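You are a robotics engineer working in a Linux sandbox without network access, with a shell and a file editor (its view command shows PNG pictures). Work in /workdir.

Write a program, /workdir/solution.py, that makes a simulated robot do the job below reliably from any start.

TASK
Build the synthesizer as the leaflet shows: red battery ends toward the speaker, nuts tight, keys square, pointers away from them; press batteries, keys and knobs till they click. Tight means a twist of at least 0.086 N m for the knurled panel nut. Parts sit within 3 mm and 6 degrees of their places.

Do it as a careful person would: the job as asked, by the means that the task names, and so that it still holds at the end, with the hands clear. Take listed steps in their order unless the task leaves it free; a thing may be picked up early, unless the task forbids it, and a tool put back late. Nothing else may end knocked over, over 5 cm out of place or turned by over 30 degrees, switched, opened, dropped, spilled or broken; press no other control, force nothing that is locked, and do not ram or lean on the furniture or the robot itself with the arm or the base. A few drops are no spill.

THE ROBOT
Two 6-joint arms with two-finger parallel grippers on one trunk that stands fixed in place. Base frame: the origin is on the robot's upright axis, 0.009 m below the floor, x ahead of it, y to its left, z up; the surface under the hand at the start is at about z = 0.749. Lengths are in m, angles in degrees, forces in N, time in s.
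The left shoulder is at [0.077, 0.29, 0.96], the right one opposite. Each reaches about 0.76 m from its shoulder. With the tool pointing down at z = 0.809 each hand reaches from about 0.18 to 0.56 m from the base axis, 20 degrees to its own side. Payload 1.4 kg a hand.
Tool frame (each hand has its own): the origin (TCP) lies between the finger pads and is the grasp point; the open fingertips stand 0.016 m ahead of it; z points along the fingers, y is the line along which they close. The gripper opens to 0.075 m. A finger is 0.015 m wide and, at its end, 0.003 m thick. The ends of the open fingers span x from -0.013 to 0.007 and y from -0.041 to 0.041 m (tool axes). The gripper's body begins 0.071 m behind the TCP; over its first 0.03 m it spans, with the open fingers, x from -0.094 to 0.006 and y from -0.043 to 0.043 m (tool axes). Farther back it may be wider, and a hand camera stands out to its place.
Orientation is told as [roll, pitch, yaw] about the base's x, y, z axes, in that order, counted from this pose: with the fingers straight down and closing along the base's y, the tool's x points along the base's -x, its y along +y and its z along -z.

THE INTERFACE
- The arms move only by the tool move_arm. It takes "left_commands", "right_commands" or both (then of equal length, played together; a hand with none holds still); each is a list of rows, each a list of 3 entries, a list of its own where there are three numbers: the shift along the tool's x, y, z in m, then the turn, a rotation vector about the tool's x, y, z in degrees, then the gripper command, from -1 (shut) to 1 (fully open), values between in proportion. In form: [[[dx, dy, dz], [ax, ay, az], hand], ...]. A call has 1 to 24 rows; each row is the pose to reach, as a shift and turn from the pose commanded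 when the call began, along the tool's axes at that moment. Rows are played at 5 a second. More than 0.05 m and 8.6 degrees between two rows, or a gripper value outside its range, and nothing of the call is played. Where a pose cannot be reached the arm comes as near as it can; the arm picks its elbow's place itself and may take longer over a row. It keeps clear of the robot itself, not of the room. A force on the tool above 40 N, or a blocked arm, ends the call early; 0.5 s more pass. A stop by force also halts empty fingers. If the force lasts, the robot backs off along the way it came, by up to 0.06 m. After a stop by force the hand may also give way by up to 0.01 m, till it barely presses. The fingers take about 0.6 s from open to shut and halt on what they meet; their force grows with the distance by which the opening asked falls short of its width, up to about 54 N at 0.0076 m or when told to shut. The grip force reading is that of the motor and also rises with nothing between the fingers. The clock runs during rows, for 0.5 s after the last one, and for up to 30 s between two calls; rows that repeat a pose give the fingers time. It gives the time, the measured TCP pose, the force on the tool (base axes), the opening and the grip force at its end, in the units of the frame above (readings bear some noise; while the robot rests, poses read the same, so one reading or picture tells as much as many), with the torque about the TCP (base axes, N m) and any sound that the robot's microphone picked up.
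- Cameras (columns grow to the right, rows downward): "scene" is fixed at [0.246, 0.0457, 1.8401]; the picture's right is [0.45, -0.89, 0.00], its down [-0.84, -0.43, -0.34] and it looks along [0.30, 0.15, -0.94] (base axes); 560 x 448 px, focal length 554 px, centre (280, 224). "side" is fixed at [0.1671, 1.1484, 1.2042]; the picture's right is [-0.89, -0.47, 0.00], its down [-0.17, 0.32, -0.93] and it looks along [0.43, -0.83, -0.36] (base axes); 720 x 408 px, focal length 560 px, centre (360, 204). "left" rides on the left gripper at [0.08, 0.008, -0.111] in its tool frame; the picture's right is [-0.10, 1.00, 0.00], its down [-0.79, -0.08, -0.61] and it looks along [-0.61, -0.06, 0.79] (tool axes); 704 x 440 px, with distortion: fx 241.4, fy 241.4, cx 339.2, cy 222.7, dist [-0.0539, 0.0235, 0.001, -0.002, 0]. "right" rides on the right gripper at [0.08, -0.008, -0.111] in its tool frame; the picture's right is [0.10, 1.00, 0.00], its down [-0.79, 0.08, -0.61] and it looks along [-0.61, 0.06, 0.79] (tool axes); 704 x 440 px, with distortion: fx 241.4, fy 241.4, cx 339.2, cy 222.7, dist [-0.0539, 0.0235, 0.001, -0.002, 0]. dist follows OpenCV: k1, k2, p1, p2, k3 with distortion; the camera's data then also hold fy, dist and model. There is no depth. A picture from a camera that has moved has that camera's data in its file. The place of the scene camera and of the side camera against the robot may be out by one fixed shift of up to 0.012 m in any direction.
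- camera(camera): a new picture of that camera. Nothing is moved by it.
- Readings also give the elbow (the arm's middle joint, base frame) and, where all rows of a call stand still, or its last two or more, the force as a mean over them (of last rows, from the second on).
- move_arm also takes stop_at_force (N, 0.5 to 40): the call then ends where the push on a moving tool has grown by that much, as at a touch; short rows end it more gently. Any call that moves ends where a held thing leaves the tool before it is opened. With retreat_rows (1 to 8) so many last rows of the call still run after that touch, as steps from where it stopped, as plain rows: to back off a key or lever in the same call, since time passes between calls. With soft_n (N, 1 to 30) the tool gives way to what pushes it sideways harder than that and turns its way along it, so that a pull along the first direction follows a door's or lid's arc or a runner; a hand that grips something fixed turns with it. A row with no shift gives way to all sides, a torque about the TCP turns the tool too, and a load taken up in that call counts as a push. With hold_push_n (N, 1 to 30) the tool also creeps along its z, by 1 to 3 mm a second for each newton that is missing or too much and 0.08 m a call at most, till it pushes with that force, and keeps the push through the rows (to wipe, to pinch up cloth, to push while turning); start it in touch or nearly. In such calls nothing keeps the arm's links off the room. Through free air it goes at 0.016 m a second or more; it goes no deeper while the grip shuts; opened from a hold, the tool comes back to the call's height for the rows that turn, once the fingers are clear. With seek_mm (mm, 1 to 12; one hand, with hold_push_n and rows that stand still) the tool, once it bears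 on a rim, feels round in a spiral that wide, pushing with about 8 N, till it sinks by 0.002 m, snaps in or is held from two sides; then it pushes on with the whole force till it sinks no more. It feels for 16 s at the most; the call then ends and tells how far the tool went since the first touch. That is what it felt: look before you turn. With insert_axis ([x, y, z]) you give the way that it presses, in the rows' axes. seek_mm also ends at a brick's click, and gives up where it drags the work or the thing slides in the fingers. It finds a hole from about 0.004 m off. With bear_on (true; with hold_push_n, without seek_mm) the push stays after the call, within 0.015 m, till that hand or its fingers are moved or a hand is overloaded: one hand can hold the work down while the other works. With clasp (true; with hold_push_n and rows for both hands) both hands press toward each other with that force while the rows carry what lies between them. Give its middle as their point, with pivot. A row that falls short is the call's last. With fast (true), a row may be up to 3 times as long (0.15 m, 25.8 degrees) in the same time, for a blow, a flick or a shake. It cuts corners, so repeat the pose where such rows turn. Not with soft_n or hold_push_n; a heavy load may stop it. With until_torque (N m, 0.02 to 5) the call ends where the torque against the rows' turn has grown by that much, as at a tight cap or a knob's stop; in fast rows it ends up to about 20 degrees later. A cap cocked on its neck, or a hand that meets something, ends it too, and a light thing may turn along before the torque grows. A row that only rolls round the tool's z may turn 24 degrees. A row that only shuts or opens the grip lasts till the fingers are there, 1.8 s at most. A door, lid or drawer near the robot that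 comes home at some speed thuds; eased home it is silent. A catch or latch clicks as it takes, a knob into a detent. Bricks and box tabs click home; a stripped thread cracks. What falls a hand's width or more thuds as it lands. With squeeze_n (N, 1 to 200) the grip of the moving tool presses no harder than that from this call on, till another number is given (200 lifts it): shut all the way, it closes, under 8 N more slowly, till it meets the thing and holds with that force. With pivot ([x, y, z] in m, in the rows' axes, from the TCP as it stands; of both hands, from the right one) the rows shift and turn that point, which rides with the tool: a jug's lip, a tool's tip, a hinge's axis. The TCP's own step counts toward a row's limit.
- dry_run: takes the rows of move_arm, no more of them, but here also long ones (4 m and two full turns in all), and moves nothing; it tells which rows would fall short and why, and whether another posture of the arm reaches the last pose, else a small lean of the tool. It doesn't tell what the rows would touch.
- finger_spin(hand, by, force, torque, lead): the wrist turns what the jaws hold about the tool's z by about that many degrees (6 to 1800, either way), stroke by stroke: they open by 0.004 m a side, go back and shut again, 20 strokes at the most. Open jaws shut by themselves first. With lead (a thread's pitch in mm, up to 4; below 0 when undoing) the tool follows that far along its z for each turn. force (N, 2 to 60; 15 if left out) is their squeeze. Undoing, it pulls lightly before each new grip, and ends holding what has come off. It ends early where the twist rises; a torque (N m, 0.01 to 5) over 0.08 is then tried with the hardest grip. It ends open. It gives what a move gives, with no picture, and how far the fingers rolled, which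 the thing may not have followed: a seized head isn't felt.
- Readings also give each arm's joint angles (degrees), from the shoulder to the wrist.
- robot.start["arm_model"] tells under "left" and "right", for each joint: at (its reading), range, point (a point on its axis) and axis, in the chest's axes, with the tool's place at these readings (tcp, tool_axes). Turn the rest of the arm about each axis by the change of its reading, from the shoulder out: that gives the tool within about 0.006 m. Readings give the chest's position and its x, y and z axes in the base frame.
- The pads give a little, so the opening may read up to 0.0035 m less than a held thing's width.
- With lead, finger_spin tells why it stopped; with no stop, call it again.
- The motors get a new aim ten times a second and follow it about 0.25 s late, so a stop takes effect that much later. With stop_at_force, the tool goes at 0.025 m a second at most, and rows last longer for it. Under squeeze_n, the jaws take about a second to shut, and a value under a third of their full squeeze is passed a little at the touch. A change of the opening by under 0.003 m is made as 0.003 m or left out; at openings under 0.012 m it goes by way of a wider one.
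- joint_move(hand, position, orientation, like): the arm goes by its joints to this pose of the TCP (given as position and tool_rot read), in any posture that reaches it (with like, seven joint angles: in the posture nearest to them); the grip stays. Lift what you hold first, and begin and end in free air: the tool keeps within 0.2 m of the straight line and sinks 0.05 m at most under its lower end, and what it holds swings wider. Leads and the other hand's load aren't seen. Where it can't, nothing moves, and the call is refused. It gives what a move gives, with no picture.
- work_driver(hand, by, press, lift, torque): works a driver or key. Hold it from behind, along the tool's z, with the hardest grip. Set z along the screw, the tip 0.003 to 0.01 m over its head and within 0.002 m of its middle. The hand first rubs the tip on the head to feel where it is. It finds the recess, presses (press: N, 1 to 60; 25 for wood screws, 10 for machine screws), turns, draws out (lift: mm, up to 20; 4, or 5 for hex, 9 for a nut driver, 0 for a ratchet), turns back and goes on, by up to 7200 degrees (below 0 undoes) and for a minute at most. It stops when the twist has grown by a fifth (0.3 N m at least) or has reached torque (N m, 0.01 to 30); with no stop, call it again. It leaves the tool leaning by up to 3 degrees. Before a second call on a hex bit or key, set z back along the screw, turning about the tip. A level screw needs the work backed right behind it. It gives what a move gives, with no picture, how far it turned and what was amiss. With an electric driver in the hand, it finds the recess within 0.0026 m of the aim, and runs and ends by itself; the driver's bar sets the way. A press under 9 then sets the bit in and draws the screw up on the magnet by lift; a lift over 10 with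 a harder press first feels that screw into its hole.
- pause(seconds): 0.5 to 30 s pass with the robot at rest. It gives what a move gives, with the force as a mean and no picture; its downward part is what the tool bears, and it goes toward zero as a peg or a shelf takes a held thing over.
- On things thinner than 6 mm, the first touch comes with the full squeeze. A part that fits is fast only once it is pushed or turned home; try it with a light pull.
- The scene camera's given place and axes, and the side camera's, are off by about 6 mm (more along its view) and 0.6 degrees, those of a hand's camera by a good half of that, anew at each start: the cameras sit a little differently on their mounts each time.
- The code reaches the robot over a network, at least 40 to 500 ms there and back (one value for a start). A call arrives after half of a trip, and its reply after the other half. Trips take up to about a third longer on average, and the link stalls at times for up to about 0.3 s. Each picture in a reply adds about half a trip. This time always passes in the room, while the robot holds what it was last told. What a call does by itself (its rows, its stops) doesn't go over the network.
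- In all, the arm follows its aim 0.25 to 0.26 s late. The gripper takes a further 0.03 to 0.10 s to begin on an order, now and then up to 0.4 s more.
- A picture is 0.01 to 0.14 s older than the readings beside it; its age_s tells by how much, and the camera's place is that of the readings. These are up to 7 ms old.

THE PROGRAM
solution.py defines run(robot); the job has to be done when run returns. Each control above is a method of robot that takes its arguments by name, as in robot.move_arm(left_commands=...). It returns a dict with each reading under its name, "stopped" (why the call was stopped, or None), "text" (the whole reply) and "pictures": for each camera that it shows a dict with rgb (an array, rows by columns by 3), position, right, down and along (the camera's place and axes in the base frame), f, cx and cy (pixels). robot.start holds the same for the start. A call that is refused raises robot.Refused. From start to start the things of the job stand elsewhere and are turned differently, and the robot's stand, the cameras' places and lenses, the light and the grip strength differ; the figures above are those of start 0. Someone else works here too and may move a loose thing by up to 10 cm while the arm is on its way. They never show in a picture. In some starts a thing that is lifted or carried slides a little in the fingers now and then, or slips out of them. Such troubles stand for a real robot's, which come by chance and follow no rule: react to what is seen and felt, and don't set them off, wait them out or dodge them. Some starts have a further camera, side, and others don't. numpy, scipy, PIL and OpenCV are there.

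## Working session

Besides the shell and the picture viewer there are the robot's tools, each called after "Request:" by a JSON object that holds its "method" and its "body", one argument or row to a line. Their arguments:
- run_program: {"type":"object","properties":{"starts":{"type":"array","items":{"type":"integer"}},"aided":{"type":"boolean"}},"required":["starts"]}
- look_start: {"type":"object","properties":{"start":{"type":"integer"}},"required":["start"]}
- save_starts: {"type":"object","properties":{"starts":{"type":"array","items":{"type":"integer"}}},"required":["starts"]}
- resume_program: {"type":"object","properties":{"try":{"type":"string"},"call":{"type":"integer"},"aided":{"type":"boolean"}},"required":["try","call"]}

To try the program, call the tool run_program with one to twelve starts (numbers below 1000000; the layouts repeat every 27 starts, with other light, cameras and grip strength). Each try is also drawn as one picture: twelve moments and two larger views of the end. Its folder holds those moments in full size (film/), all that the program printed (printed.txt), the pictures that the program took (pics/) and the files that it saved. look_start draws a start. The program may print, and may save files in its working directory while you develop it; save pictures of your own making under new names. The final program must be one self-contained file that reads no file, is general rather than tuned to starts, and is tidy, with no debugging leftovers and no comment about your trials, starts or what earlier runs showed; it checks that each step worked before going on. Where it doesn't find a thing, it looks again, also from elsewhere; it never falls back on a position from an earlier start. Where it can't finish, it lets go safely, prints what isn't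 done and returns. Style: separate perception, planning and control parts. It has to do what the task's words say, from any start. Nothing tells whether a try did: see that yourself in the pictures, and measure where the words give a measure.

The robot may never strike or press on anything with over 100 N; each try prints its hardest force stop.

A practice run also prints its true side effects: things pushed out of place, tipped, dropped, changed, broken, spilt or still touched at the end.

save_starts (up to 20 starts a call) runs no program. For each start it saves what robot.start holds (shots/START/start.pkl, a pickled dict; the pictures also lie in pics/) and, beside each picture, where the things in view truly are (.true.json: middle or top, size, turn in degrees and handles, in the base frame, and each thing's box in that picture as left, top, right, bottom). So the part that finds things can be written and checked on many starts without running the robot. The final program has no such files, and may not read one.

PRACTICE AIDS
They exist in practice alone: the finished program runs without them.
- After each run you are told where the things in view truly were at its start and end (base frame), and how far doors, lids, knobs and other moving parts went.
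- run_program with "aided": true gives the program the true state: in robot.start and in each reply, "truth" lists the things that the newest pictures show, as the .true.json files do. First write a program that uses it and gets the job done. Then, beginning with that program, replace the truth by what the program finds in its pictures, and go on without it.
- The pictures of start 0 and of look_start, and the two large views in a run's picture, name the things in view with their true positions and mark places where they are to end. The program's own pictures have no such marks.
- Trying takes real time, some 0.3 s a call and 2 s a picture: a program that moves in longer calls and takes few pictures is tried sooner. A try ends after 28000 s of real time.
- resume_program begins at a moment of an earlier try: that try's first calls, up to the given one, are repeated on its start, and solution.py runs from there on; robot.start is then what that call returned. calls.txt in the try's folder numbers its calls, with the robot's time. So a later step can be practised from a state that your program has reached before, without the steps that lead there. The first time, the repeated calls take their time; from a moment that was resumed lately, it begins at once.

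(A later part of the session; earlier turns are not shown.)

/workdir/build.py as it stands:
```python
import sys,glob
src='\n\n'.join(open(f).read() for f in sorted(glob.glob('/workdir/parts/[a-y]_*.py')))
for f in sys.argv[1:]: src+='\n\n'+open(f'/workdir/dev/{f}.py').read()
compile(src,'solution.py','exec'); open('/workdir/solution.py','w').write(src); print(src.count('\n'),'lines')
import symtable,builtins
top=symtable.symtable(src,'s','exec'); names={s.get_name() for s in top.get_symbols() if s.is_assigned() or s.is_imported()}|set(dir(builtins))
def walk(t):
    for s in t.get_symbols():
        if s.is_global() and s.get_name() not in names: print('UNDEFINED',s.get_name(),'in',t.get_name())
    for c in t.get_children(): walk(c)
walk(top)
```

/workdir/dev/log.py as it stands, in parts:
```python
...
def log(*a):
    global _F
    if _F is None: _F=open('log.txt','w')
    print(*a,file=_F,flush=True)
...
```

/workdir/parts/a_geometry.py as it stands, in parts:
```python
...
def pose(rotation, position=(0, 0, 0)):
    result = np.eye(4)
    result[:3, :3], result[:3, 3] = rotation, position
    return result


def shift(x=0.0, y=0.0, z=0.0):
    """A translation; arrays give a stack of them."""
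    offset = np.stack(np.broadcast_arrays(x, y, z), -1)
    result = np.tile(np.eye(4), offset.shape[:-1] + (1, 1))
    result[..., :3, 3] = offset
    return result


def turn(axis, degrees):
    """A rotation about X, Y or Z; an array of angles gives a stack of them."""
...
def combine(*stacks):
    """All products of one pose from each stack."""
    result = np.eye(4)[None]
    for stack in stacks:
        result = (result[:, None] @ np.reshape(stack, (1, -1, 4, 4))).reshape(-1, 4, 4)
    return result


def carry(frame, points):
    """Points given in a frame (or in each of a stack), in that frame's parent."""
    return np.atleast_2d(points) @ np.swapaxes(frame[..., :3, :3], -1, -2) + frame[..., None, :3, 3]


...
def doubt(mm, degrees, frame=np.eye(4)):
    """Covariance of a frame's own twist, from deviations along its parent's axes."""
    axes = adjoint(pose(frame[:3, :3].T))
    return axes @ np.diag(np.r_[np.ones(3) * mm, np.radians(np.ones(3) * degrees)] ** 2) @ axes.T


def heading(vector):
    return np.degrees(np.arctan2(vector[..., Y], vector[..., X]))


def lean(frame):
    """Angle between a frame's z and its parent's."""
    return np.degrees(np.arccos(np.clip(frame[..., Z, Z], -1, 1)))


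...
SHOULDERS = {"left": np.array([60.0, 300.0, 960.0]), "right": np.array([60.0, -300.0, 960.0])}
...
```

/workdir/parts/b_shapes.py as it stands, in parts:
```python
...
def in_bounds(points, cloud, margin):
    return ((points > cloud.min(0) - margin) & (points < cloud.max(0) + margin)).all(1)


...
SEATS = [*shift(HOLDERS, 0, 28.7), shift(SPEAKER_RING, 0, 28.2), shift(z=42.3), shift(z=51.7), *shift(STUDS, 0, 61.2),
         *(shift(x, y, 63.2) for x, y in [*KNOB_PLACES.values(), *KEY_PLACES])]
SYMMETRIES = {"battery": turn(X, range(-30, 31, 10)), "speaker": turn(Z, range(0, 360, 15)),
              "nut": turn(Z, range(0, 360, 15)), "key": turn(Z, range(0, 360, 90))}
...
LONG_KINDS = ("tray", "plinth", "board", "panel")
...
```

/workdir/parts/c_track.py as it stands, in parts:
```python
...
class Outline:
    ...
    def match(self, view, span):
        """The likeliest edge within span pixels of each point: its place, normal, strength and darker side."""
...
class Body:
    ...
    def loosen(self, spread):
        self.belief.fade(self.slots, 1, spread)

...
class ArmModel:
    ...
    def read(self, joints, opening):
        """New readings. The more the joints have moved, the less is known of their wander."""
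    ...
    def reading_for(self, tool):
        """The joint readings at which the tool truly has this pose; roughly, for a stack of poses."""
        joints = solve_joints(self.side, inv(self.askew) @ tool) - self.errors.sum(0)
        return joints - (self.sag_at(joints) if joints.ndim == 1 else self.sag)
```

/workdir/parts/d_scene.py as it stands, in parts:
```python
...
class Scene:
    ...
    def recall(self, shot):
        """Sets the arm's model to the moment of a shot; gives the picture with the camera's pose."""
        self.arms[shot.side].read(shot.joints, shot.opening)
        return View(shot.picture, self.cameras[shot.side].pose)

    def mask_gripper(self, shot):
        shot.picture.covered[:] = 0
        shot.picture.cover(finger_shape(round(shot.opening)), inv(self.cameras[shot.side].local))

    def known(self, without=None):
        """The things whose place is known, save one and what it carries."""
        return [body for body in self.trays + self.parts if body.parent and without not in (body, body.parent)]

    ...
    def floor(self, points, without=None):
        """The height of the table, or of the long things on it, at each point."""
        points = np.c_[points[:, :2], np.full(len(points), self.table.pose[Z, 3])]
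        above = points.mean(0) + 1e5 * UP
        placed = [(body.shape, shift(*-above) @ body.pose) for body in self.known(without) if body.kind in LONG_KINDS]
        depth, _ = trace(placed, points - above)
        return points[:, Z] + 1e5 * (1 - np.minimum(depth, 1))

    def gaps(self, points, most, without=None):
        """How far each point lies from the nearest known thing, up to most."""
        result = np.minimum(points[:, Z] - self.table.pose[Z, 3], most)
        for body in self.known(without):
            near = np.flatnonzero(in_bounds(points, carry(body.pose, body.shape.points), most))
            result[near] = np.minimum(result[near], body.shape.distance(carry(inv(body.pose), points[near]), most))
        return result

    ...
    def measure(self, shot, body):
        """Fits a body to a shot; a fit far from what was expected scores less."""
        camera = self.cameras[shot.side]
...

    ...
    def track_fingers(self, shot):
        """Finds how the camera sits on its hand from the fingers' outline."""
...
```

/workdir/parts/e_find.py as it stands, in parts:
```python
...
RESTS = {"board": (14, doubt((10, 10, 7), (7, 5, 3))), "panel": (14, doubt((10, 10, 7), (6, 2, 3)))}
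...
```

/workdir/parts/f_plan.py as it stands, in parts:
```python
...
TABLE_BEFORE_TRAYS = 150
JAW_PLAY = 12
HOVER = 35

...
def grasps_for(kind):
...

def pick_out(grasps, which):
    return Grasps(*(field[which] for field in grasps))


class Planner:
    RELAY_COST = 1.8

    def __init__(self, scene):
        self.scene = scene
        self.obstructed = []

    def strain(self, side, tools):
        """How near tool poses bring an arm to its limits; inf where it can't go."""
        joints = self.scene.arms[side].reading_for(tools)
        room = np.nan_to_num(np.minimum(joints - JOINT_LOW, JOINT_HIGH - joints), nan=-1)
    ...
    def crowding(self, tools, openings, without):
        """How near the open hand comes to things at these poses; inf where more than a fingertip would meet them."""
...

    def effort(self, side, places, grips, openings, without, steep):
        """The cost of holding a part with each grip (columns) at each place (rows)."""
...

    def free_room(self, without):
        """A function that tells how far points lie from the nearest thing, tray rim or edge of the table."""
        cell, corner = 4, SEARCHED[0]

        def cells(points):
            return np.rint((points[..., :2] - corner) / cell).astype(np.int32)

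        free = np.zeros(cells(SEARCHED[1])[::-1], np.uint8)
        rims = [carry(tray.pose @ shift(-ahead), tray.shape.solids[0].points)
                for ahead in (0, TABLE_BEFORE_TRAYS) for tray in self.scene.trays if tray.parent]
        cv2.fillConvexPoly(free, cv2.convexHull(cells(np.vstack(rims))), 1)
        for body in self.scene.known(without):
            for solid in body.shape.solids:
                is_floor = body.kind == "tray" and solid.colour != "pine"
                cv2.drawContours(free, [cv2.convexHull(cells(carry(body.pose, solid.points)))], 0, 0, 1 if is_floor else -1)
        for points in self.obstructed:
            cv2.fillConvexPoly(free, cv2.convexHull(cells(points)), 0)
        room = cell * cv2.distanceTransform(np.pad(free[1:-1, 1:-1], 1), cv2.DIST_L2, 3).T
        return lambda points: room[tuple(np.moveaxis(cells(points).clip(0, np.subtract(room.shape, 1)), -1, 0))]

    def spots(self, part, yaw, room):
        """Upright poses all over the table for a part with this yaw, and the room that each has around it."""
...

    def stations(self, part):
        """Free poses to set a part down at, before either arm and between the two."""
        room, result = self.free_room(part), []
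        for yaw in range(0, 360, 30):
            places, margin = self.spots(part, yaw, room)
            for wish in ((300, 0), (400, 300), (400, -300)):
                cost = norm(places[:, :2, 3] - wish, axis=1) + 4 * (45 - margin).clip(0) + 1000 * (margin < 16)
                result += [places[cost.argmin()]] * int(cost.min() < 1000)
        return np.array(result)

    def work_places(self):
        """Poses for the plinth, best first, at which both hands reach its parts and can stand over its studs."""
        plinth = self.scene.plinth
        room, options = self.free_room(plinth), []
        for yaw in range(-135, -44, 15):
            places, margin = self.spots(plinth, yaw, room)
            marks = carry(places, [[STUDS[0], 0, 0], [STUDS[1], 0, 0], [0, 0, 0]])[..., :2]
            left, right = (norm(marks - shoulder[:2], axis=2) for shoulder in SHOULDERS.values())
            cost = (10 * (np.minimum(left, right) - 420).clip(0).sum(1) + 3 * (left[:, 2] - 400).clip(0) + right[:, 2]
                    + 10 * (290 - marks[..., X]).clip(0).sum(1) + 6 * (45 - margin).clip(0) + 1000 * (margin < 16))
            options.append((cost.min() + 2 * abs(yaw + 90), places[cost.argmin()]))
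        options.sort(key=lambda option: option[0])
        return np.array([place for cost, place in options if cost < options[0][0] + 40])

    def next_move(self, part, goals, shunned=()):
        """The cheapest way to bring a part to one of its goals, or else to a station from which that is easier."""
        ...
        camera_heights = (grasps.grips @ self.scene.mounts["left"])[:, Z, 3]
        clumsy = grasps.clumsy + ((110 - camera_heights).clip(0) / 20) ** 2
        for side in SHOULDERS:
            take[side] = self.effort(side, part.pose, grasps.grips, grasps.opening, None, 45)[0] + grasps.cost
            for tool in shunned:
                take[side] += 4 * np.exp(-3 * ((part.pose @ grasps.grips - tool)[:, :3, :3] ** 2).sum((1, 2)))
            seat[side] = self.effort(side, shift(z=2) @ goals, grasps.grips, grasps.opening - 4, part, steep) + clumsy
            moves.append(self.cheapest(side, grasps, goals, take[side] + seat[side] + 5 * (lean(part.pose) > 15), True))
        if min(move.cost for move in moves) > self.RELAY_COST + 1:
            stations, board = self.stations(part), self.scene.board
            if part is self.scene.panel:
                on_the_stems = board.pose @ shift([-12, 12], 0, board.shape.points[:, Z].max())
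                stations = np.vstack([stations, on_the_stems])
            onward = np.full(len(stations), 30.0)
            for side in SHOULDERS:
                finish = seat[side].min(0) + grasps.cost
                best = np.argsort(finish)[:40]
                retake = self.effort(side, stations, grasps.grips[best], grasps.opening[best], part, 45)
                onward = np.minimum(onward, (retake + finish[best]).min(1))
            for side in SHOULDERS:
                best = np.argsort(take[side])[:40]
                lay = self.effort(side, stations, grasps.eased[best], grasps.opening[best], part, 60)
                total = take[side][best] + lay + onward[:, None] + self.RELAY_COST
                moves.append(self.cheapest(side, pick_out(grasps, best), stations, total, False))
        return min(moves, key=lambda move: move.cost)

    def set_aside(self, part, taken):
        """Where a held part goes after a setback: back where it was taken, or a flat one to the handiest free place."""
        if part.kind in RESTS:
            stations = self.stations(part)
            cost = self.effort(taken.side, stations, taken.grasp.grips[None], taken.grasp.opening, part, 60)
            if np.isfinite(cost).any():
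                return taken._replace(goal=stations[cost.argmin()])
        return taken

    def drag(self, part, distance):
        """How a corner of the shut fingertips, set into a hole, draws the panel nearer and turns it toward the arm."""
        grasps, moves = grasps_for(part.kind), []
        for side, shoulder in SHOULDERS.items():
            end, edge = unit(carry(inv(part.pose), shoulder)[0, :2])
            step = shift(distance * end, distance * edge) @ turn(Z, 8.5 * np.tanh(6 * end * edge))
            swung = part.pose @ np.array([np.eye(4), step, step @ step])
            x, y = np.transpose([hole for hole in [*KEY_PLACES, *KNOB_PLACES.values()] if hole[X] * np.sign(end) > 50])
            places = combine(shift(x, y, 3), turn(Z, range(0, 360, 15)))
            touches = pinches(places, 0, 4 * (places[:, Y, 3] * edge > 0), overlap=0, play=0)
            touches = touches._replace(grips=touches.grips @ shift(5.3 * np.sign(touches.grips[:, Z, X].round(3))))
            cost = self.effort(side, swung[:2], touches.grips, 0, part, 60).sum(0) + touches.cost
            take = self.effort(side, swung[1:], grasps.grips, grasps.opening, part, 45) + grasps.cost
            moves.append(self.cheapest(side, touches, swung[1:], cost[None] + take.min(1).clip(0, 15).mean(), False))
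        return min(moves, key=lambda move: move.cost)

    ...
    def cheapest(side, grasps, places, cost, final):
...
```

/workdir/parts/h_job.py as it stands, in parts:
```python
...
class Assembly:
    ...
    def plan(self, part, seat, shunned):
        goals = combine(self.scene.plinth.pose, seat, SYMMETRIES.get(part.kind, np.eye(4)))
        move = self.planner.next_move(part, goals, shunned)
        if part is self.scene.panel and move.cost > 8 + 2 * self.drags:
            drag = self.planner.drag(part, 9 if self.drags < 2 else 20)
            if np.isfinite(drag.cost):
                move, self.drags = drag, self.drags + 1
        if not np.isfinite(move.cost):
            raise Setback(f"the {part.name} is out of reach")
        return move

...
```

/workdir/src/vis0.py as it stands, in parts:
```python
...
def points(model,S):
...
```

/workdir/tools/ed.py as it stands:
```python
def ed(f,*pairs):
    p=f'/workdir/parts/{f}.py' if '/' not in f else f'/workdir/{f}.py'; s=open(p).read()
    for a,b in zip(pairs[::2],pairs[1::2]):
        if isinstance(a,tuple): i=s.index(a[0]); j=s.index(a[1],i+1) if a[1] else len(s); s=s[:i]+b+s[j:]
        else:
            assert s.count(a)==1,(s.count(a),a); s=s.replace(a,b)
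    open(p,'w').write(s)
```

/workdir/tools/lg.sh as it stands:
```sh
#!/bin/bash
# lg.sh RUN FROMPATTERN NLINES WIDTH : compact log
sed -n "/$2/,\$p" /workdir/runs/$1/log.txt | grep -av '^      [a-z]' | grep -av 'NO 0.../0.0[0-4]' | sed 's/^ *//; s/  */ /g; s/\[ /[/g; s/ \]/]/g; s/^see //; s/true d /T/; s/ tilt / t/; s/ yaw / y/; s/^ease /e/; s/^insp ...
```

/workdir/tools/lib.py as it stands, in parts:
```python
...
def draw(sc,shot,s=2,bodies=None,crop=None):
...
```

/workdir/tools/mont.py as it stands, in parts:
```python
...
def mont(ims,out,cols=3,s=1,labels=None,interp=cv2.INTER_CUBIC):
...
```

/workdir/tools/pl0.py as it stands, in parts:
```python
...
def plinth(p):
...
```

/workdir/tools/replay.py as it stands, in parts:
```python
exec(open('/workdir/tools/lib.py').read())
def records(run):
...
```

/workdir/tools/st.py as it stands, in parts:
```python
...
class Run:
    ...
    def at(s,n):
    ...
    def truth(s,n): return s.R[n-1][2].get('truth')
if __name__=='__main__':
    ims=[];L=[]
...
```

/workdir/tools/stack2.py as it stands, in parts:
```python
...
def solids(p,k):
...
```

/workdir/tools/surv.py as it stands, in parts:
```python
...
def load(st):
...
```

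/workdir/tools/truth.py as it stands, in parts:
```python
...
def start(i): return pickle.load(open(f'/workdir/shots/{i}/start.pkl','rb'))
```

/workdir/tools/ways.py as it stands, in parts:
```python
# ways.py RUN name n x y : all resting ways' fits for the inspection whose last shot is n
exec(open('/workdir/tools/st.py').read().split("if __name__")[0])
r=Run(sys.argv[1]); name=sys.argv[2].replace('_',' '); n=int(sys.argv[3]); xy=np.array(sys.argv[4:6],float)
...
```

View /tmp/a.png

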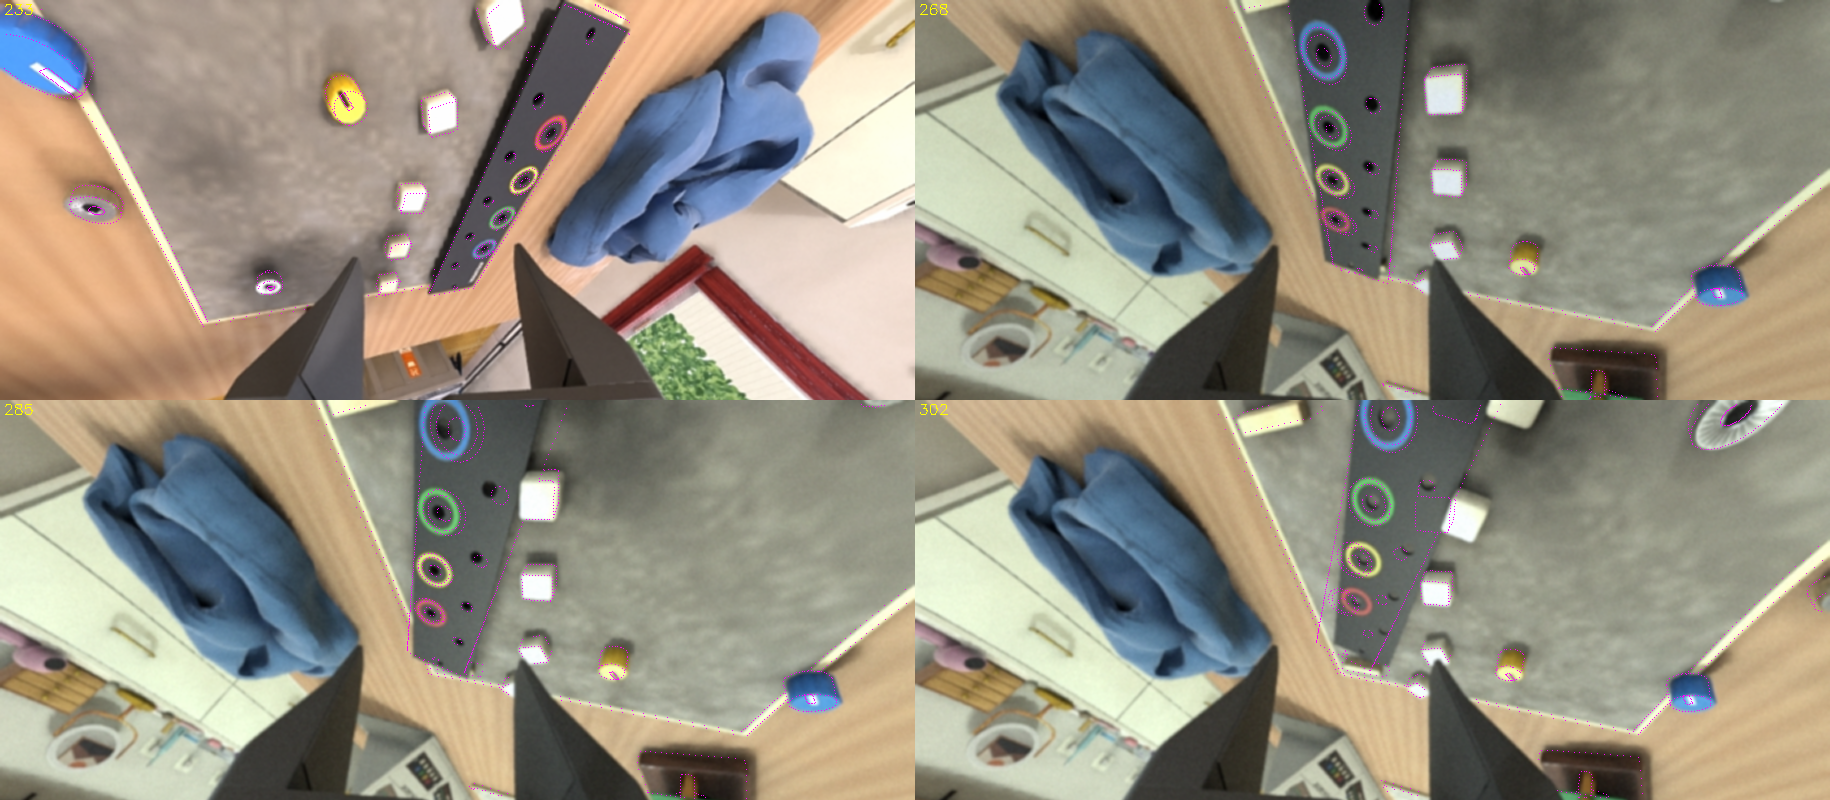

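```bash
cd /workdir && cat > tools/pc.py <<'EOF'
# pc.py RUN part n... : pick costs with breakdown
exec(open('/workdir/tools/st.py').read().split("if __name__")[0])
for a in sys.argv[1:]:
    if 'start' in a: r=Run(a); continue
    if not a.isdigit(): name=a; continue
    n=min(r.S,key=lambda k:abs(k-int(a))); r.at(n); sc=r.sc; pl=Planner(sc); part=eval('sc.'+name); G=grasps_for(part.kind)
    seat=SEATS[sc.parts.index(part)-1]; m=pl.next_move(part,combine(sc.plinth.pose,seat,SYMMETRIES.get(part.kind,np.eye(4))))
    print(n,part.local[:3,3].round(),round(heading(part.local[:,0])),f'best {m.cost:.1f} {m.side} final {m.final} x{m.grasp.grips[0,3]:.0f} t{180-lean(m.grasp.grips):.0f} goal {m.goal[:3,3].round()}')
    for side in SHOULDERS:
        T=combine(part.pose,G.grips); st=pl.strain(side,T); cr=np.full(len(T),np.inf); ok=np.isfinite(st)
        if not ok.any(): continue
        cr[ok]=pl.crowding(T[ok],G.opening[ok],None); tot=st+np.minimum(cr,50)+G.cost+((180-lean(T))/45)**2
        for i in list(np.argsort(tot)[:2])+list(np.argsort(tot-np.minimum(cr,50))[:1]): print('    ',side,f'x{G.grips[i,0,3]:.0f} w{G.width[i]:.0f} t{180-lean(T[i]):.0f} strain {st[i]:.1f} crowd {cr[i]:.1f} own {G.cost[i]:.1f}',sc.arms[side].reading_for(T[i]).round())
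EOF
python tools/pc.py 025_start44 panel 238 256 272 289 306 323 341 359; for s in 023_start49 023_start40 025_start63 023_start34; do tools/lg.sh $s 'install front' 12 200 | grep -a '^> \(pick\|drag\|lay\|inspect\) front' | sed 's/#[0-9]* panel.*//'; done
```

```text
238 [643. -60.  18.] -97 best 12.8 right final False x87 t50 goal [423. 263. 817.]
     right x67 w58 t50 strain 3.1 crowd 1.7 own 2.7 [  8.  80.  30.  50. -48. -68.]
     right x87 w58 t50 strain 2.6 crowd 1.4 own 3.6 [  6.  78.  33.  51. -49. -71.]
     right x46 w58 t45 strain 2.0 crowd 43.0 own 2.5 [ 11.  76.  37.  43. -41. -66.]
256 [630. -67.  18.] -101 best 10.6 right final False x87 t50 goal [423. 263. 817.]
     right x45 w58 t40 strain 2.0 crowd 0.3 own 0.5 [  5.  77.  45.  46. -39. 112.]
     right x45 w58 t35 strain 2.3 crowd 0.2 own 0.5 [  6.  77.  41.  51. -34. 111.]
     right x46 w58 t45 strain 1.7 crowd inf own 0.5 [  4.  77.  48.  41. -44. 112.]
272 [625. -73.  18.] -112 best 36.4 right final True x67 t50 goal [420. 275. 802.]
     right x26 w58 t45 strain 0.4 crowd 0.1 own 0.1 [ 13.  65.  58.  27. -36. -44.]
     right x6 w58 t45 strain 0.7 crowd 0.1 own 0.0 [ 15.  69.  51.  29. -35. -42.]
     right x26 w58 t45 strain 0.4 crowd 0.1 own 0.1 [ 13.  65.  58.  27. -36. -44.]
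289 [612. -80.  13.] -116 best 72.1 right final True x66 t46 goal [420. 275. 802.]
     right x-14 w58 t47 strain 0.3 crowd 1.0 own 0.1 [ 16.  66.  60.  19. -35. -36.]
     right x-34 w58 t47 strain 0.7 crowd 0.3 own 0.5 [ 17.  70.  52.  22. -34. -34.]
     right x25 w58 t42 strain 0.1 crowd 17.4 own 0.1 [ 14.  62.  66.  23. -33. -40.]
306 [591. -87.   9.] -120 best 46.7 right final False x106 t45 goal [423. 263. 817.]
     right x16 w58 t25 strain 1.0 crowd 0.3 own 4.9 [ 19.  68.  48.  46. -18. -38.]
     right x6 w58 t25 strain 1.5 crowd 0.3 own 4.6 [ 19.  71.  42.  49. -17. -38.]
     right x25 w58 t35 strain 0.1 crowd 66.2 own 0.1 [ 16.  59.  70.  26. -25. -38.]
323 [575. -96.   9.] -126 best 64.9 right final True x106 t45 goal [420. 275. 802.]
     right x6 w58 t25 strain 0.4 crowd 0.3 own 4.6 [ 19.  63.  57.  40. -15. -32.]
     right x-4 w58 t25 strain 0.7 crowd 0.3 own 4.6 [ 20.  65.  52.  42. -15. -31.]
     right x4 w58 t30 strain 0.1 crowd 39.6 own 0.0 [ 19.  60.  66.  30. -18. -31.]
341 [ 558. -104.    9.] -132 best 65.0 right final True x106 t45 goal [420. 275. 802.]
     right x-5 w58 t20 strain 0.6 crowd 0.3 own 4.1 [ 21.  65.  53.  45. -10. -25.]
     right x-4 w58 t25 strain 0.1 crowd 0.3 own 4.6 [ 20.  59.  65.  34. -13. -25.]
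     right x4 w58 t25 strain 0.1 crowd 58.3 own 0.0 [ 20.  58.  68.  32. -13. -25.]
359 [ 543. -110.    9.] -137 best 65.1 right final True x106 t45 goal [420. 275. 802.]
     right x23 w58 t10 strain 0.5 crowd 0.4 own 3.5 [ 21.  63.  55.  53.  -5. -21.]
     right x24 w58 t15 strain 0.1 crowd 0.4 own 4.2 [ 20.  57.  67.  43.  -7. -21.]
     right x3 w58 t20 strain 0.1 crowd 48.8 own 0.0 [ 21.  58.  67.  37.  -9. -20.]
> inspect front panel #248 t573; in table [644.5 -246.4 20.] [-105.1 -0.1 0.1][T[-5.5 -3.4 7.1] y-0.1 t0]; 
> drag front panel Move(2.8 right w0 t35 x61 relay to [636. -247. 757.] -113) #255 t588; 
> inspect front panel #267 t620; in table [630.5 -248.6 19.9] [-109.4 -0.1 0.1][T[-5.5 -4.6 7.1] y-0.4 t0]; 
> pick front panel Move(5.6 right w58 t40 x25 relay to [396. 109. 803.] -104) #273 t629; 
> lay front panel Move(5.6 right w58 t40 x25 relay to [396. 109. 803.] -104) #284 t653; 
> inspect front panel #289 t665; in table [397. 113.2 66.8] [-104.5 0. 2.4][T[-5. -1.8 6.] y-0.5 t2]; sits False [-16.1 0.3 15.1 2.4 0. -0.] [T[-5. -1.8 6.] y-0.5 t2]; 
> pick front panel Move(0.2 left w58 t0 x0 final to [393. 98. 788.] -105) #296 t681; 
> inspect front panel #266 t546; in table [624.7 -8.2 20.2] [-84.9 -0.2 0.4][T[-13.3 -3.2 8.5] y0.1 t0]; 
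> drag front panel Move(3.6 left w0 t45 x-63 relay to [617. -4. 764.] -76) #272 t555; 
> inspect front panel #283 t583; in table [612.6 -3. 20.1] [-80. -0.3 0.4][T[-13.4 -3. 8.4] y0.0 t0]; 
> pick front panel Move(5.9 left w58 t30 x-64 final to [300. 230. 796.] -89) #289 t592; 
> inspect front panel #302 t618; in table [596.3 -2.7 18.5] [-78.2 -1.5 11.6][T[-13.7 -2.7 8.8] y-0.2 t11]; 
> pick front panel Move(9.7 left w58 t25 x-16 relay to [300. 218. 810.] -89) #311 t634; 
> lay front panel Move(9.7 left w58 t25 x-16 relay to [300. 218. 810.] -89) #324 t660; 
> inspect front panel #329 t671; in table [299. 218. 66.1] [-88.9 -0.1 2.1][T[-15. -2. 6.4] y0.1 t2]; sits False [12.1 -1.3 14.4 2.1 -0.1 0.5] [T[-15. -2. 6.4] y0.1 t2]; 
> inspect front panel #204 t482; in table [643.2 -187.1 20.7] [-92.7 -0. -2.2][T[9.2 0.9 5.2] y0.3 t0]; 
> drag front panel Move(3.8 right w0 t40 x61 relay to [634. -189. 759.] -100) #213 t500; 
> inspect front panel #224 t529; in table [635.9 -189.4 21.] [-98.2 -0.2 -2.1][T[8.9 0.6 5.5] y-0.2 t0]; 
> pick front panel Move(7.6 right w58 t31 x44 relay to [346. 124. 804.] -90) #230 t539; 
> lay front panel Move(7.6 right w58 t31 x44 relay to [346. 124. 804.] -90) #241 t564; 
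> inspect front panel #246 t576; in table [346.9 124.1 66.1] [-88.9 -0.1 2.4][T[10.9 2.1 2.6] y0.1 t2]; sits False [11.6 0.5 14.4 2.4 -0.1 0.6] [T[10.9 2.1 2.6] y0.1 t2]; 
> pick front panel Move(0.2 left w58 t0 x0 final to [346. 136. 790.] -90) #254 t593; 
> inspect front panel #218 t448; in table [598.9 -151.8 18.8] [-91.9 0.1 -2.1][T[-5.1 -4.8 5.5] y0.1 t0]; 
> pick front panel Move(6.2 right w58 t40 x5 relay to [288. 74. 803.] -89) #226 t466; 
> lay front panel Move(6.2 right w58 t40 x5 relay to [288. 74. 803.] -89) #236 t488; 
> inspect front panel #241 t498; in table [285.7 72.7 66.] [-89.4 -0.1 2.3][T[-5.3 -3.3 4.7] y0.6 t2]; sits False [12.8 -1.8 14.3 2.3 -0.1 0.] [T[-5.3 -3.3 4.7] y0.6 t2]; 
> pick front panel Move(0.2 left w58 t0 x0 final to [287. 85. 788.] -89) #249 t514; 
```

```bash
cd /workdir && cat > /tmp/t.py <<'EOF'
exec(open('/workdir/tools/st.py').read().split("if __name__")[0])
r=Run('025_start44'); r.at(272); sc=r.sc; pl=Planner(sc); part=sc.panel; G=grasps_for('panel'); goals=combine(sc.plinth.pose,SEATS[4])
t0=time.time(); pl.next_move(part,goals); print(time.time()-t0)
S=pl.stations(part)
take=pl.effort('right',part.pose,G.grips,G.opening,None,45)[0]+G.cost; b=np.argsort(take)[:40]; print(np.isfinite(take).sum(),len(take),(take<8).sum())
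lay=pl.effort('right',S,G.eased[b],G.opening[b],part,60)
re={s:(pl.effort(s,S,G.grips[::7],G.opening[::7],part,45)+G.cost[::7]).min(1) for s in SHOULDERS}
for i,s in enumerate(S): print(s[:2,3].round(),round(heading(s[:,0])),f'lay {lay[i].min():.1f} L {re["left"][i]:.1f} R {re["right"][i]:.1f}',end=' | ' if i%3<2 else '\n')
room=pl.free_room(part); x,y=np.mgrid[140:880:2,-540:880:2]; im=(room(np.dstack([x,y]))*4).clip(0,255).astype(np.uint8)[::-1,::-1]; cv2.imwrite('/tmp/a.png',im)
EOF
python /tmp/t.py
```

```text
0.5697298049926758
176 2596 61
[556. 252.] 90 lay inf L 3.5 R inf | [556. 252.] 90 lay inf L 3.5 R inf | [556. 252.] 90 lay inf L 3.5 R inf
[556. 264.] 120 lay inf L 3.9 R inf | [556. 276.] 120 lay inf L 3.9 R inf | [556. 240.] 120 lay inf L 4.0 R inf
[556. 252.] -90 lay inf L 3.1 R inf | [556. 252.] -90 lay inf L 3.1 R inf | [556. 252.] -90 lay inf L 3.1 R inf
[556. 264.] -60 lay inf L 4.1 R inf | [556. 276.] -60 lay inf L 4.1 R inf | [556. 240.] -60 lay inf L 4.2 R inf
```

View /tmp/a.png

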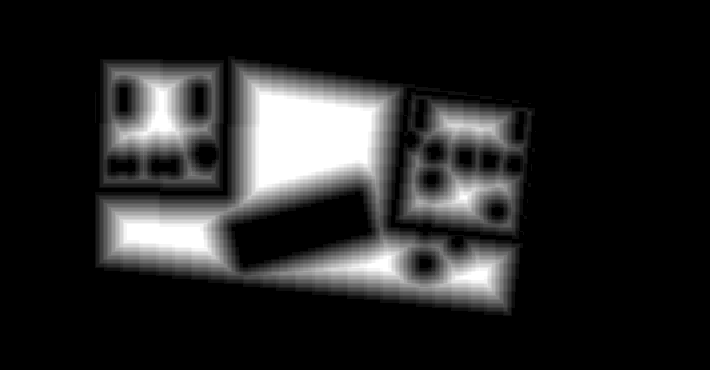

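```bash
cd /workdir && cat tools/lib.py | head -20; cat > tools/mkscenes.py <<'EOF'
exec(open('/workdir/tools/st.py').read().split("if __name__")[0])
import glob
P='/workdir/scenes.pkl'; out=pickle.load(open(P,'rb')) if os.path.exists(P) else {}
for d in sorted(glob.glob('/workdir/runs/0*')):
    run=os.path.basename(d)
    if run in out or not os.path.exists(d+'/states.pkl'): continue
    r=Run(run)
    for n in sorted(r.S):
        if n<44: continue
        r.at(n); sc=r.sc; break
    B=sc.trays+sc.parts
    out[run]=(sc.table.local.copy(),[b.local.copy() if b.parent is sc.table else None for b in B])
    print(run,n,sum(b.parent is None for b in B),[(t.local[:2,3].round(),round(heading(t.local[:,0]))) for t in sc.trays],sc.plinth.local[:2,3].round())
pickle.dump(out,open(P,'wb'))
EOF
python tools/mkscenes.py
```

```text
import os; os.environ['OPENBLAS_NUM_THREADS']='1'
import sys,glob,pickle,time,json; sys.path[:0]=['/workdir/tools']
for _f in sorted(glob.glob('/workdir/parts/[a-y]_*.py')): exec(compile(open(_f).read(),_f,'exec'))
from mont import mont; import truth
cv2.setNumThreads(1); np.set_printoptions(precision=2,suppress=True,linewidth=170)
Picture.rgb=property(lambda s:s.smooth.clip(0,255).astype(np.uint8))
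def draw(sc,shot,s=2,bodies=None,crop=None):
    im=cv2.resize(shot.picture.rgb,None,fx=s,fy=s,interpolation=cv2.INTER_CUBIC); C=inv(sc.cameras[shot.side].pose); U=[]
    for b in bodies or sc.trays+sc.parts:
        if b.parent is None: continue
        o=Outline(shot.picture,b.shape,C@b.pose,sc.placed(inv(C),b),3/s)
        if len(o.points): u=((o.in_picture(C@b.pose)[0]+.5)*s).astype(int); im[u[:,1],u[:,0]]=(255,0,255); U.append(u)
    if crop and U: u=np.vstack(U); a=np.maximum(u.min(0)-crop,0); e=u.max(0)+crop; im=im[a[1]:e[1],a[0]:e[0]]
    return im
def tpose(t):
    T=shift(*np.multiply(t['centre'],1000))@turn(Z,t['yaw']); k=t['name'].split()[-1]
    return T@{'plinth':shift(z=-33),'board':shift(z=-12),'panel':shift(z=-1.5)}.get(k,np.eye(4))
def chips(sc,views,shape,place,n=3,size=96,mm=22,without=None,dots=True):
    V=[v for v in views if v.picture.shows(carry(inv(v.camera),place[:3,3])).all()]; V=sorted(V,key=lambda v:norm(v.camera[:3,3]-place[:3,3]))[:n]; out=[]
    for p,c in V:
023_start31 46 0 [(array([535., 531.]), -1), (array([463., -80.]), -7)] [402. 242.]
023_start32 46 0 [(array([496., 482.]), -8), (array([ 439., -102.]), -6)] [304. 237.]
023_start34 46 1 [(array([532., 410.]), -6), (array([ 502., -148.]), -2)] [462. 120.]
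023_start35 46 0 [(array([498., 394.]), 1), (array([ 464., -151.]), -2)] [295.  98.]
023_start37 46 0 [(array([496., 541.]), 5), (array([488., -66.]), -1)] [412. 316.]
023_start40 46 1 [(array([475., 574.]), 5), (array([528., -20.]), 5)] [444. 231.]
023_start41 46 0 [(array([431., 539.]), 6), (array([489., -51.]), 5)] [372. 277.]
023_start42 46 0 [(array([504., 489.]), -3), (array([ 476., -114.]), -2)] [337. 216.]
023_start49 46 0 [(array([693., 331.]), -27), (array([ 553., -222.]), -15)] [491. 120.]
025_start44 46 0 [(array([630., 556.]), 0), (array([548., -51.]), -7)] [521. 167.]
025_start45 46 0 [(array([496., 468.]), 3), (array([469., -79.]), -2)] [378. 177.]
025_start46 46 0 [(array([621., 433.]), -8), (array([ 489., -103.]), -13)] [416. 154.]
025_start48 46 0 [(array([634., 486.]), -10), (array([ 505., -126.]), -13)] [478. 228.]
025_start50 46 0 [(array([600., 460.]), -12), (array([ 480., -121.]), -12)] [391. 183.]
025_start51 46 0 [(array([546., 453.]), -5), (array([ 431., -131.]), -10)] [399. 222.]
025_start52 44 0 [(array([543., 582.]), -4), (array([493., -33.]), -5)] [495. 223.]
025_start53 46 0 [(array([661., 472.]), -16), (array([531., -84.]), -13)] [445. 226.]
025_start55 46 0 [(array([578., 456.]), -13), (array([ 471., -103.]), -11)] [462. 172.]
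025_start63 46 0 [(array([583., 390.]), 0), (array([ 550., -183.]), -3)] [394. 136.]
```

```bash
cd /workdir && cat > tools/simplan.py <<'EOF'
# simplan.py from to : planner alone on shifted copies of recorded scenes
exec(open('/workdir/tools/lib.py').read())
SC=pickle.load(open('/workdir/scenes.pkl','rb')); K=sorted(SC)[:19]; START=truth.start(0)
class R0: start=START; Refused=KeyError
def make(i):
    rng=np.random.default_rng(i); k=K[i%len(K)]; tab,L=SC[k]; A=Assembly(R0); sc=A.scene; sc.table.local=tab
    while 1:
        M=shift(500,150)@shift(*rng.uniform(-60,60,2))@turn(Z,rng.uniform(-6,6))@shift(-500,-150) if i>=len(K) else np.eye(4)
        l,r=(M@L[0])[:2,3],(M@L[1])[:2,3]
        if i<len(K) or 425<r[0]<560 and -230<r[1]<-10 and norm(l-[60,300])<640: break
    for b,l in zip(sc.trays+sc.parts,L):
        if l is not None: b.put(sc.table,M@l,doubt(1,1))
    return k,A
def sim(i,verbose=False):
    k,A=make(i); sc,pl=A.scene,A.planner; out=[]; worst=0
    def put(b,T): b.put(sc.table,inv(sc.table.pose)@T,doubt(1,1))
    for _ in range(3):
        m=pl.next_move(sc.plinth,pl.work_places()); put(sc.plinth,m.goal); worst=max(worst,m.cost)
        if m.final: break
    out.append(f'pl{m.goal[:2,3].round()}{heading(m.goal[:,0]):.0f} {m.cost:.0f}')
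    for b,seat in zip(sc.parts[1:],SEATS):
        s=[]; p0=b.pose[:2,3].round(); c=0
        for _ in range(7*bool(b.parent)):
            try: m=A.plan(b,seat,[])
            except Setback: s.append('INF'); c=99; break
            s.append(f"{m.side[0]}{'D' if m.grasp.width==0 else 'F' if m.final else 'r'}{m.cost:.0f}"+(f'x{m.grasp.grips[0,3]:.0f}' if b.kind in RESTS and m.grasp.width else '')); c=max(c,m.cost*(m.grasp.width>0))
            if m.final: break
            put(b,m.goal)
        if len(s)>3: c+=3*len(s)
        if c>8.5 or verbose: out.append(f"{b.kind}{p0}:{','.join(s)}")
        worst=max(worst,c); b.put(sc.plinth,seat,doubt(1,1))
    return worst,f"{i} {k[9:]} {' '.join(out)}"
if __name__=='__main__':
    from multiprocessing import Pool
    I=range(*map(int,sys.argv[1].split(':'))) if ':' in sys.argv[1] else list(map(int,sys.argv[1:]))
    with Pool(os.cpu_count()) as P: Rs=P.map(sim,I,1)
    for w,s in Rs:
        if w>10 or len(Rs)<25: print(s)
    W=np.array([w for w,_ in Rs]); print('share over 10/15/25',[(W>t).mean().round(2) for t in (10,15,25)])
EOF
nproc; time python tools/simplan.py 0:114
```

```text
2multiprocessing.pool.RemoteTraceback: 
"""
Traceback (most recent call last):
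  File "/workdir/tools/simplan.py", line 24, in sim
    try: m=A.plan(b,seat,[])
           ~~~~~~^^^^^^^^^^^
  File "/workdir/parts/h_job.py", line 470, in plan
    move = self.planner.next_move(part, goals, shunned)
  File "/workdir/parts/f_plan.py", line 165, in next_move
    stations = np.vstack([stations, on_the_stems])
ValueError: all the input arrays must have same number of dimensions, but the array at index 0 has 2 dimension(s) and the array at index 1 has 3 dimension(s)
"""

The above exception was the direct cause of the following exception:

Traceback (most recent call last):
  File "/workdir/tools/simplan.py", line 36, in <module>
    with Pool(os.cpu_count()) as P: Rs=P.map(sim,I,1)
                                       ~~~~~^^^^^^^^^
ValueError: all the input arrays must have same number of dimensions, but the array at index 0 has 2 dimension(s) and the array at index 1 has 3 dimension(s)

real	7m34.063s
user	14m42.257s
sys	0m12.106s
```

```bash
cd /workdir && cat > /tmp/e.py <<'EOF'
exec(open('tools/ed.py').read())
ed('f_plan',
('    def stations(self, part):','    def work_places'),
'''    def stations(self, part):
        """Free poses to set a part down at, before either arm and between the two."""
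        room, result = self.free_room(part), []
        for yaw in range(0, 360, 30):
            places, margin = self.spots(part, yaw, room)
            cost = norm(places[:, :2, 3] - WISHED_STATIONS[:, None], axis=2) + 4 * (45 - margin).clip(0) + 1000 * (margin < 16)
            result += [places[index] for index in np.unique(cost.argmin(1)) if margin[index] >= 16]
        return np.reshape(result, (-1, 4, 4))

''',
('        if min(move.cost for move in moves) > self.RELAY_COST + 1:','    def set_aside'),
'''        if min(move.cost for move in moves) > self.RELAY_COST + 1:
            moves += self.relays(part, take, {side: seat[side].min(0) + grasps.cost for side in SHOULDERS})
        return min(moves, key=lambda move: move.cost)

    def relays(self, part, take, finish):
        """Each hand's best move to a station, given what each grasp costs now and at the goal."""
        grasps, stations, board = grasps_for(part.kind), self.stations(part), self.scene.board
        if part is self.scene.panel:
            stations = np.vstack([stations, board.pose @ shift(BETWEEN_HOLES, 0, board.shape.points[:, Z].max())])
        if not len(stations):
            return
        onward = np.full(len(stations), 30.0)
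        for side in SHOULDERS:
            best = shortlist(finish[side])
            retake = self.effort(side, stations, grasps.grips[best], grasps.opening[best], part, 45)
            onward = np.minimum(onward, (retake + finish[side][best]).min(1))
        for side in SHOULDERS:
            best = shortlist(take[side])
            lay = self.effort(side, stations, grasps.eased[best], grasps.opening[best], part, 60)
            total = take[side][best] + lay + onward[:, None] + self.RELAY_COST
            yield self.cheapest(side, pick_out(grasps, best), stations, total, False)

    def cost_from(self, place, part, goals):
        """What the next move would cost if the part lay at that place."""
        was, part.local = part.local, inv(part.parent.pose) @ place
        cost = self.next_move(part, goals).cost
        part.local = was
        return cost

''',
'''    def drag(self, part, distance):
        """How a corner of the shut fingertips, set into a hole, draws the panel nearer and turns it toward the arm."""
        grasps, moves = grasps_for(part.kind), []
''','''    def drag(self, part, goals, distance):
        """How a corner of the shut fingertips, set into a hole, draws the panel nearer and turns it toward the arm.

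        The cost is mostly that of the move that follows.
        """
        moves = []
''',
'''            take = self.effort(side, swung[1:], grasps.grips, grasps.opening, part, 45) + grasps.cost
            moves.append(self.cheapest(side, touches, swung[1:], cost[None] + take.min(1).clip(0, 15).mean(), False))
''','''            after = min(self.cost_from(swung[1], part, goals), self.cost_from(swung[2], part, goals) + 1.5, 30)
            moves.append(self.cheapest(side, touches, swung[1:], 0.3 * cost[None] + after, False))
''',
'''def pick_out(grasps, which):
''','''def shortlist(cost):
    """The cheapest few, and a sample of the others that aren't much dearer."""
    order = np.argsort(cost)
    others = order[30:][cost[order[30:]] < cost.min() + 7]
    return np.r_[order[:30], others[::len(others) // 30 + 1]]


def pick_out(grasps, which):
''',
'''JAW_PLAY = 12
''','''WISHED_STATIONS = np.array([(300, 0), (400, 300), (400, -300)])
# How far off its seat the panel rests on top of the stems instead of sinking over them.
BETWEEN_HOLES = (-60, -12, 12, 60)
JAW_PLAY = 12
''',
'''            cost = self.effort(taken.side, stations, taken.grasp.grips[None], taken.grasp.opening, part, 60)
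            if np.isfinite(cost).any():
''','''            cost = self.effort(taken.side, stations, taken.grasp.grips[None], taken.grasp.opening, part, 60)
            if np.isfinite(cost).any():
''')
ed('h_job',
'''        if part is self.scene.panel and move.cost > 8 + 2 * self.drags:
            drag = self.planner.drag(part, 9 if self.drags < 2 else 20)
            if np.isfinite(drag.cost):
''','''        if part is self.scene.panel and move.cost > 8 + 2 * self.drags:
            drag = self.planner.drag(part, goals, 9 if self.drags < 2 else 20)
            if drag.cost < move.cost - 1:
''')
EOF
python /tmp/e.py && python build.py log job; cat > /tmp/t.py <<'EOF'
exec(open('/workdir/tools/simplan.py').read().split("if __name__")[0])
k,A=make(0); pl=A.planner; G=grasps_for('board')
print(pl.effort('left',np.zeros((0,4,4)),G.grips[:1],G.opening[0],A.scene.board,60))
EOF
python /tmp/t.py; python tools/pc.py 025_start44 panel 238 256 272 289 306 | grep best;  time python tools/simplan.py 0:19
```

```text
2261 lines
[]
238 [643. -60.  18.] -97 best 12.1 right final False x87 t50 goal [436. 217. 817.]
256 [630. -67.  18.] -101 best 8.4 right final False x67 t50 goal [436. 217. 817.]
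272 [625. -73.  18.] -112 best 7.4 right final False x67 t50 goal [436. 217. 817.]
289 [612. -80.  13.] -116 best 72.1 right final True x66 t46 goal [420. 275. 802.]
306 [591. -87.   9.] -120 best 45.5 right final False x106 t45 goal [436. 217. 817.]
0 31 pl[340. 276.]-75 0
1 32 pl[292. 204.]-90 0
2 34 pl[292.  84.]-90 0
3 35 pl[292. 156.]-90 0
4 37 pl[292. 240.]-90 0 battery[355. 632.]:lr10,lF0
5 40 pl[304. 228.]-90 1
6 41 pl[376. 204.]-135 0
7 42 pl[292. 192.]-90 1
8 49 pl[400.  96.]-105 1
9 44 pl[424. 276.]-75 1
10 45 pl[292. 228.]-90 1
11 46 pl[328. 132.]-105 0 key[562.  28.]:rr10,rF0
12 48 pl[340.  96.]-105 1 board[680. 584.]:lr9x2,lF0x0
13 50 pl[364. 204.]-90 0
14 51 pl[316. 204.]-90 1
15 52 pl[328. 288.]-90 0
16 53 pl[328.  24.]-105 1 board[725. 550.]:lr15x82,lF0x0
17 55 pl[340. 240.]-90 0 nut[327. -48.]:rr9,rF1
18 63 pl[352. 132.]-90 1 key[ 551. -330.]:rr10,lF0
share over 10/15/25 [np.float64(0.21), np.float64(0.0), np.float64(0.0)]
real	1m26.566s
user	2m38.686s
sys	0m2.380s
```

```bash
cd /workdir && cat > /tmp/e.py <<'EOF'
exec(open('tools/ed.py').read())
ed('f_plan',
'''    def free_room(self, without):
        """A function that tells how far points lie from the nearest thing, tray rim or edge of the table."""
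''','''    def free_room(self, without, over_low_things=False):
        """A function that tells how far points lie from the nearest thing, tray rim or edge of the table."""
''',
'''                cv2.drawContours(free, [cv2.convexHull(cells(carry(body.pose, solid.points)))], 0, 0, 1 if is_floor else -1)
''','''                if not over_low_things or body.kind in LONG_KINDS and not is_floor:
                    cv2.drawContours(free, [cv2.convexHull(cells(carry(body.pose, solid.points)))], 0, 0, 1 if is_floor else -1)
''',
'''    def stations(self, part):
        """Free poses to set a part down at, before either arm and between the two."""
        room, result = self.free_room(part), []
''','''    def stations(self, part, over_low_things=False):
        """Free poses to set a part down at, before either arm and between the two."""
        room, result = self.free_room(part, over_low_things), []
''',
'''        return np.reshape(result, (-1, 4, 4))
''','''        return np.reshape([self.propped(part, place) for place in result] if over_low_things else result, (-1, 4, 4))

    def propped(self, part, place):
        """A flat part's place, raised onto the highest thing under it."""
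        slab = part.shape.solids[0].points
        tops = [carry(body.pose, body.shape.points)[:, Z].max() for body in self.scene.known(part) if body.kind not in LONG_KINDS
                and in_bounds(carry(inv(place), body.pose[:3, 3])[:, :2], slab[:, :2], body.shape.radius)[0]]
        return shift(z=max([*tops, *self.scene.floor(carry(place, slab), part)]) - place[Z, 3]) @ place
''',
'''        if not len(stations):
            return
        onward = np.full(len(stations), 30.0)
''','''        level = len(stations)
        if part.kind in RESTS:
            stations = np.vstack([stations, self.stations(part, True)])
        if not len(stations):
            return
        onward = np.full(len(stations), 30.0)
''',
'''        for side in SHOULDERS:
            best = shortlist(take[side])
''','''        onward[level:] += self.PROPPING_COST
        for side in SHOULDERS:
            best = shortlist(take[side])
''',
'    RELAY_COST = 1.8\n','    RELAY_COST, PROPPING_COST = 1.8, 2.5\n')
EOF
python /tmp/e.py && python build.py log job; python tools/pc.py 025_start44 panel 238 256 272 289 306 | grep best;  (time python tools/simplan.py 19:114) > /tmp/sp.txt 2>&1 &
```

```text
2273 lines
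238 [643. -60.  18.] -97 best 12.1 right final False x87 t50 goal [436. 217. 817.]
256 [630. -67.  18.] -101 best 8.4 right final False x67 t50 goal [436. 217. 817.]
272 [625. -73.  18.] -112 best 6.8 right final False x26 t45 goal [340.  12. 766.]
289 [612. -80.  13.] -116 best 7.6 right final False x-14 t45 goal [340.  12. 766.]
306 [591. -87.   9.] -120 best 11.2 right final False x16 t25 goal [340.  12. 766.]
```

```bash
cd /workdir && cat > tools/appr.py <<'EOF'
# scores of small parts in the approach shots, and of decoys beside them
exec(open('/workdir/tools/st.py').read().split("if __name__")[0])
import re,collections
if os.path.exists('/tmp/variant.py') and sys.argv[1]=='v': exec(open('/tmp/variant.py').read())
def one(run):
    r=Run(run); sc=r.sc; out=[]; cur=None
    for l in open(f'/workdir/runs/{run}/log.txt',errors='ignore'):
        if l.startswith('>'): cur=l.startswith('> pick')
        m=re.match(r'\s+see #(\d+) (\w+) (NO )?([\d.]+)',l)
        if cur and m and m[2] not in LONG_KINDS:
            n=int(m[1]); sh=r.at(n); sc.recall(sh); sh.picture.covered[:]=0; sc.track_fingers(sh); sc.mask_gripper(sh)
            b=min((b for b in sc.known() if b.kind==m[2]),key=lambda b:norm((b.pose-sc.arms[sh.side].pose)[:2,3]))
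            b.loosen(doubt((1,1,0),(0,0,1),b.pose)); s=sc.measure(sh,b).score; was=b.local; neg=[]
            for d in ((45,0),(20,35),(20,-35)):
                b.local=shift(*(sc.arms[sh.side].pose[:2,:2]@d))@was
                if sc.gaps(b.pose[None,:3,3]+[0,0,5],30,b)[0]>9 and b.kind not in('battery','speaker'): neg.append(sc.measure(sh,b).score)
            out.append((run,n,b.name,s,max(neg+[0])))
    return out
from multiprocessing import Pool
with Pool(2) as P: O=sum(P.map(one,[os.path.basename(d) for a in sys.argv[2:] for d in sorted(glob.glob(f'/workdir/runs/{a}*'))],1),[])
pickle.dump(O,open(f'/tmp/appr_{sys.argv[1]}.pkl','wb'))
for k in sorted({o[2] for o in O}):
    S=np.array([o[3:] for o in O if o[2]==k]); print(f'{k:12}',len(S),'pos',np.percentile(S[:,0],[5,10,25,50]),'neg',np.percentile(S[:,1],[50,90,98]))
print(*[f'{o[0][9:]}#{o[1]} {o[2]} {o[3]:.2f};' for o in O if o[3]<0.4])
EOF
sleep 330; cat /tmp/sp.txt; time python tools/appr.py o 023 025
```

```text
battery      92 pos [0.27 0.44 0.55 0.64] neg [0. 0. 0.]
blue knob    41 pos [0.63 0.66 0.68 0.72] neg [0.06 0.15 0.29]
green knob   53 pos [0.58 0.63 0.66 0.71] neg [0.05 0.14 0.16]
key          295 pos [0.41 0.47 0.6  0.69] neg [0.07 0.17 0.25]
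nut          78 pos [0.44 0.46 0.52 0.59] neg [0.06 0.2  0.32]
red knob     48 pos [0.62 0.63 0.67 0.71] neg [0.07 0.15 0.17]
speaker      45 pos [0.56 0.62 0.64 0.7 ] neg [0. 0. 0.]
yellow knob  42 pos [0.57 0.62 0.67 0.71] neg [0.05 0.19 0.22]
34#690 key 0.34; 34#746 key 0.37; 37#434 nut 0.24; 40#83 battery 0.40; 40#800 key 0.32; 40#934 key 0.36; 40#957 key 0.33; 40#983 key 0.36; 40#1005 key 0.37; 40#1059 key 0.40; 49#83 battery 0.38; 49#943 key 0.03; 45#686 key 0.36; 45#733 key 0.02; 46#125 speaker 0.12; 48#367 nut 0.02; 50#654 green knob 0.07; 51#143 speaker 0.39; 52#662 blue knob 0.12; 52#838 key 0.38; 53#78 battery 0.21; 53#88 battery 0.19; 53#98 battery 0.28; 53#108 battery 0.24; 53#118 battery 0.26; 53#128 battery 0.25; 55#313 nut 0.36; 55#805 key 0.30; 55#920 key 0.02; 55#932 key 0.35;
real	1m4.653s
user	1m0.481s
sys	0m2.097s
```

```bash
cd /workdir && cat > tools/zoom.py <<'EOF'
exec(open('/workdir/tools/st.py').read().split("if __name__")[0])
ims=[];L=[]
for a in sys.argv[1:]:
    if 'start' in a: r=Run(a); continue
    sh=r.at(int(a)); r.sc.recall(sh); ims.append(draw(r.sc,sh,3)[270:720,810:1260]); L.append(a)
mont(ims,'/tmp/a.png',4,1,L)
EOF
python tools/zoom.py 023_start40 800 934 83 023_start34 690 025_start55 805 313 025_start45 686 025_start53 78; cat /tmp/sp.txt
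```

```text
(no output)
```

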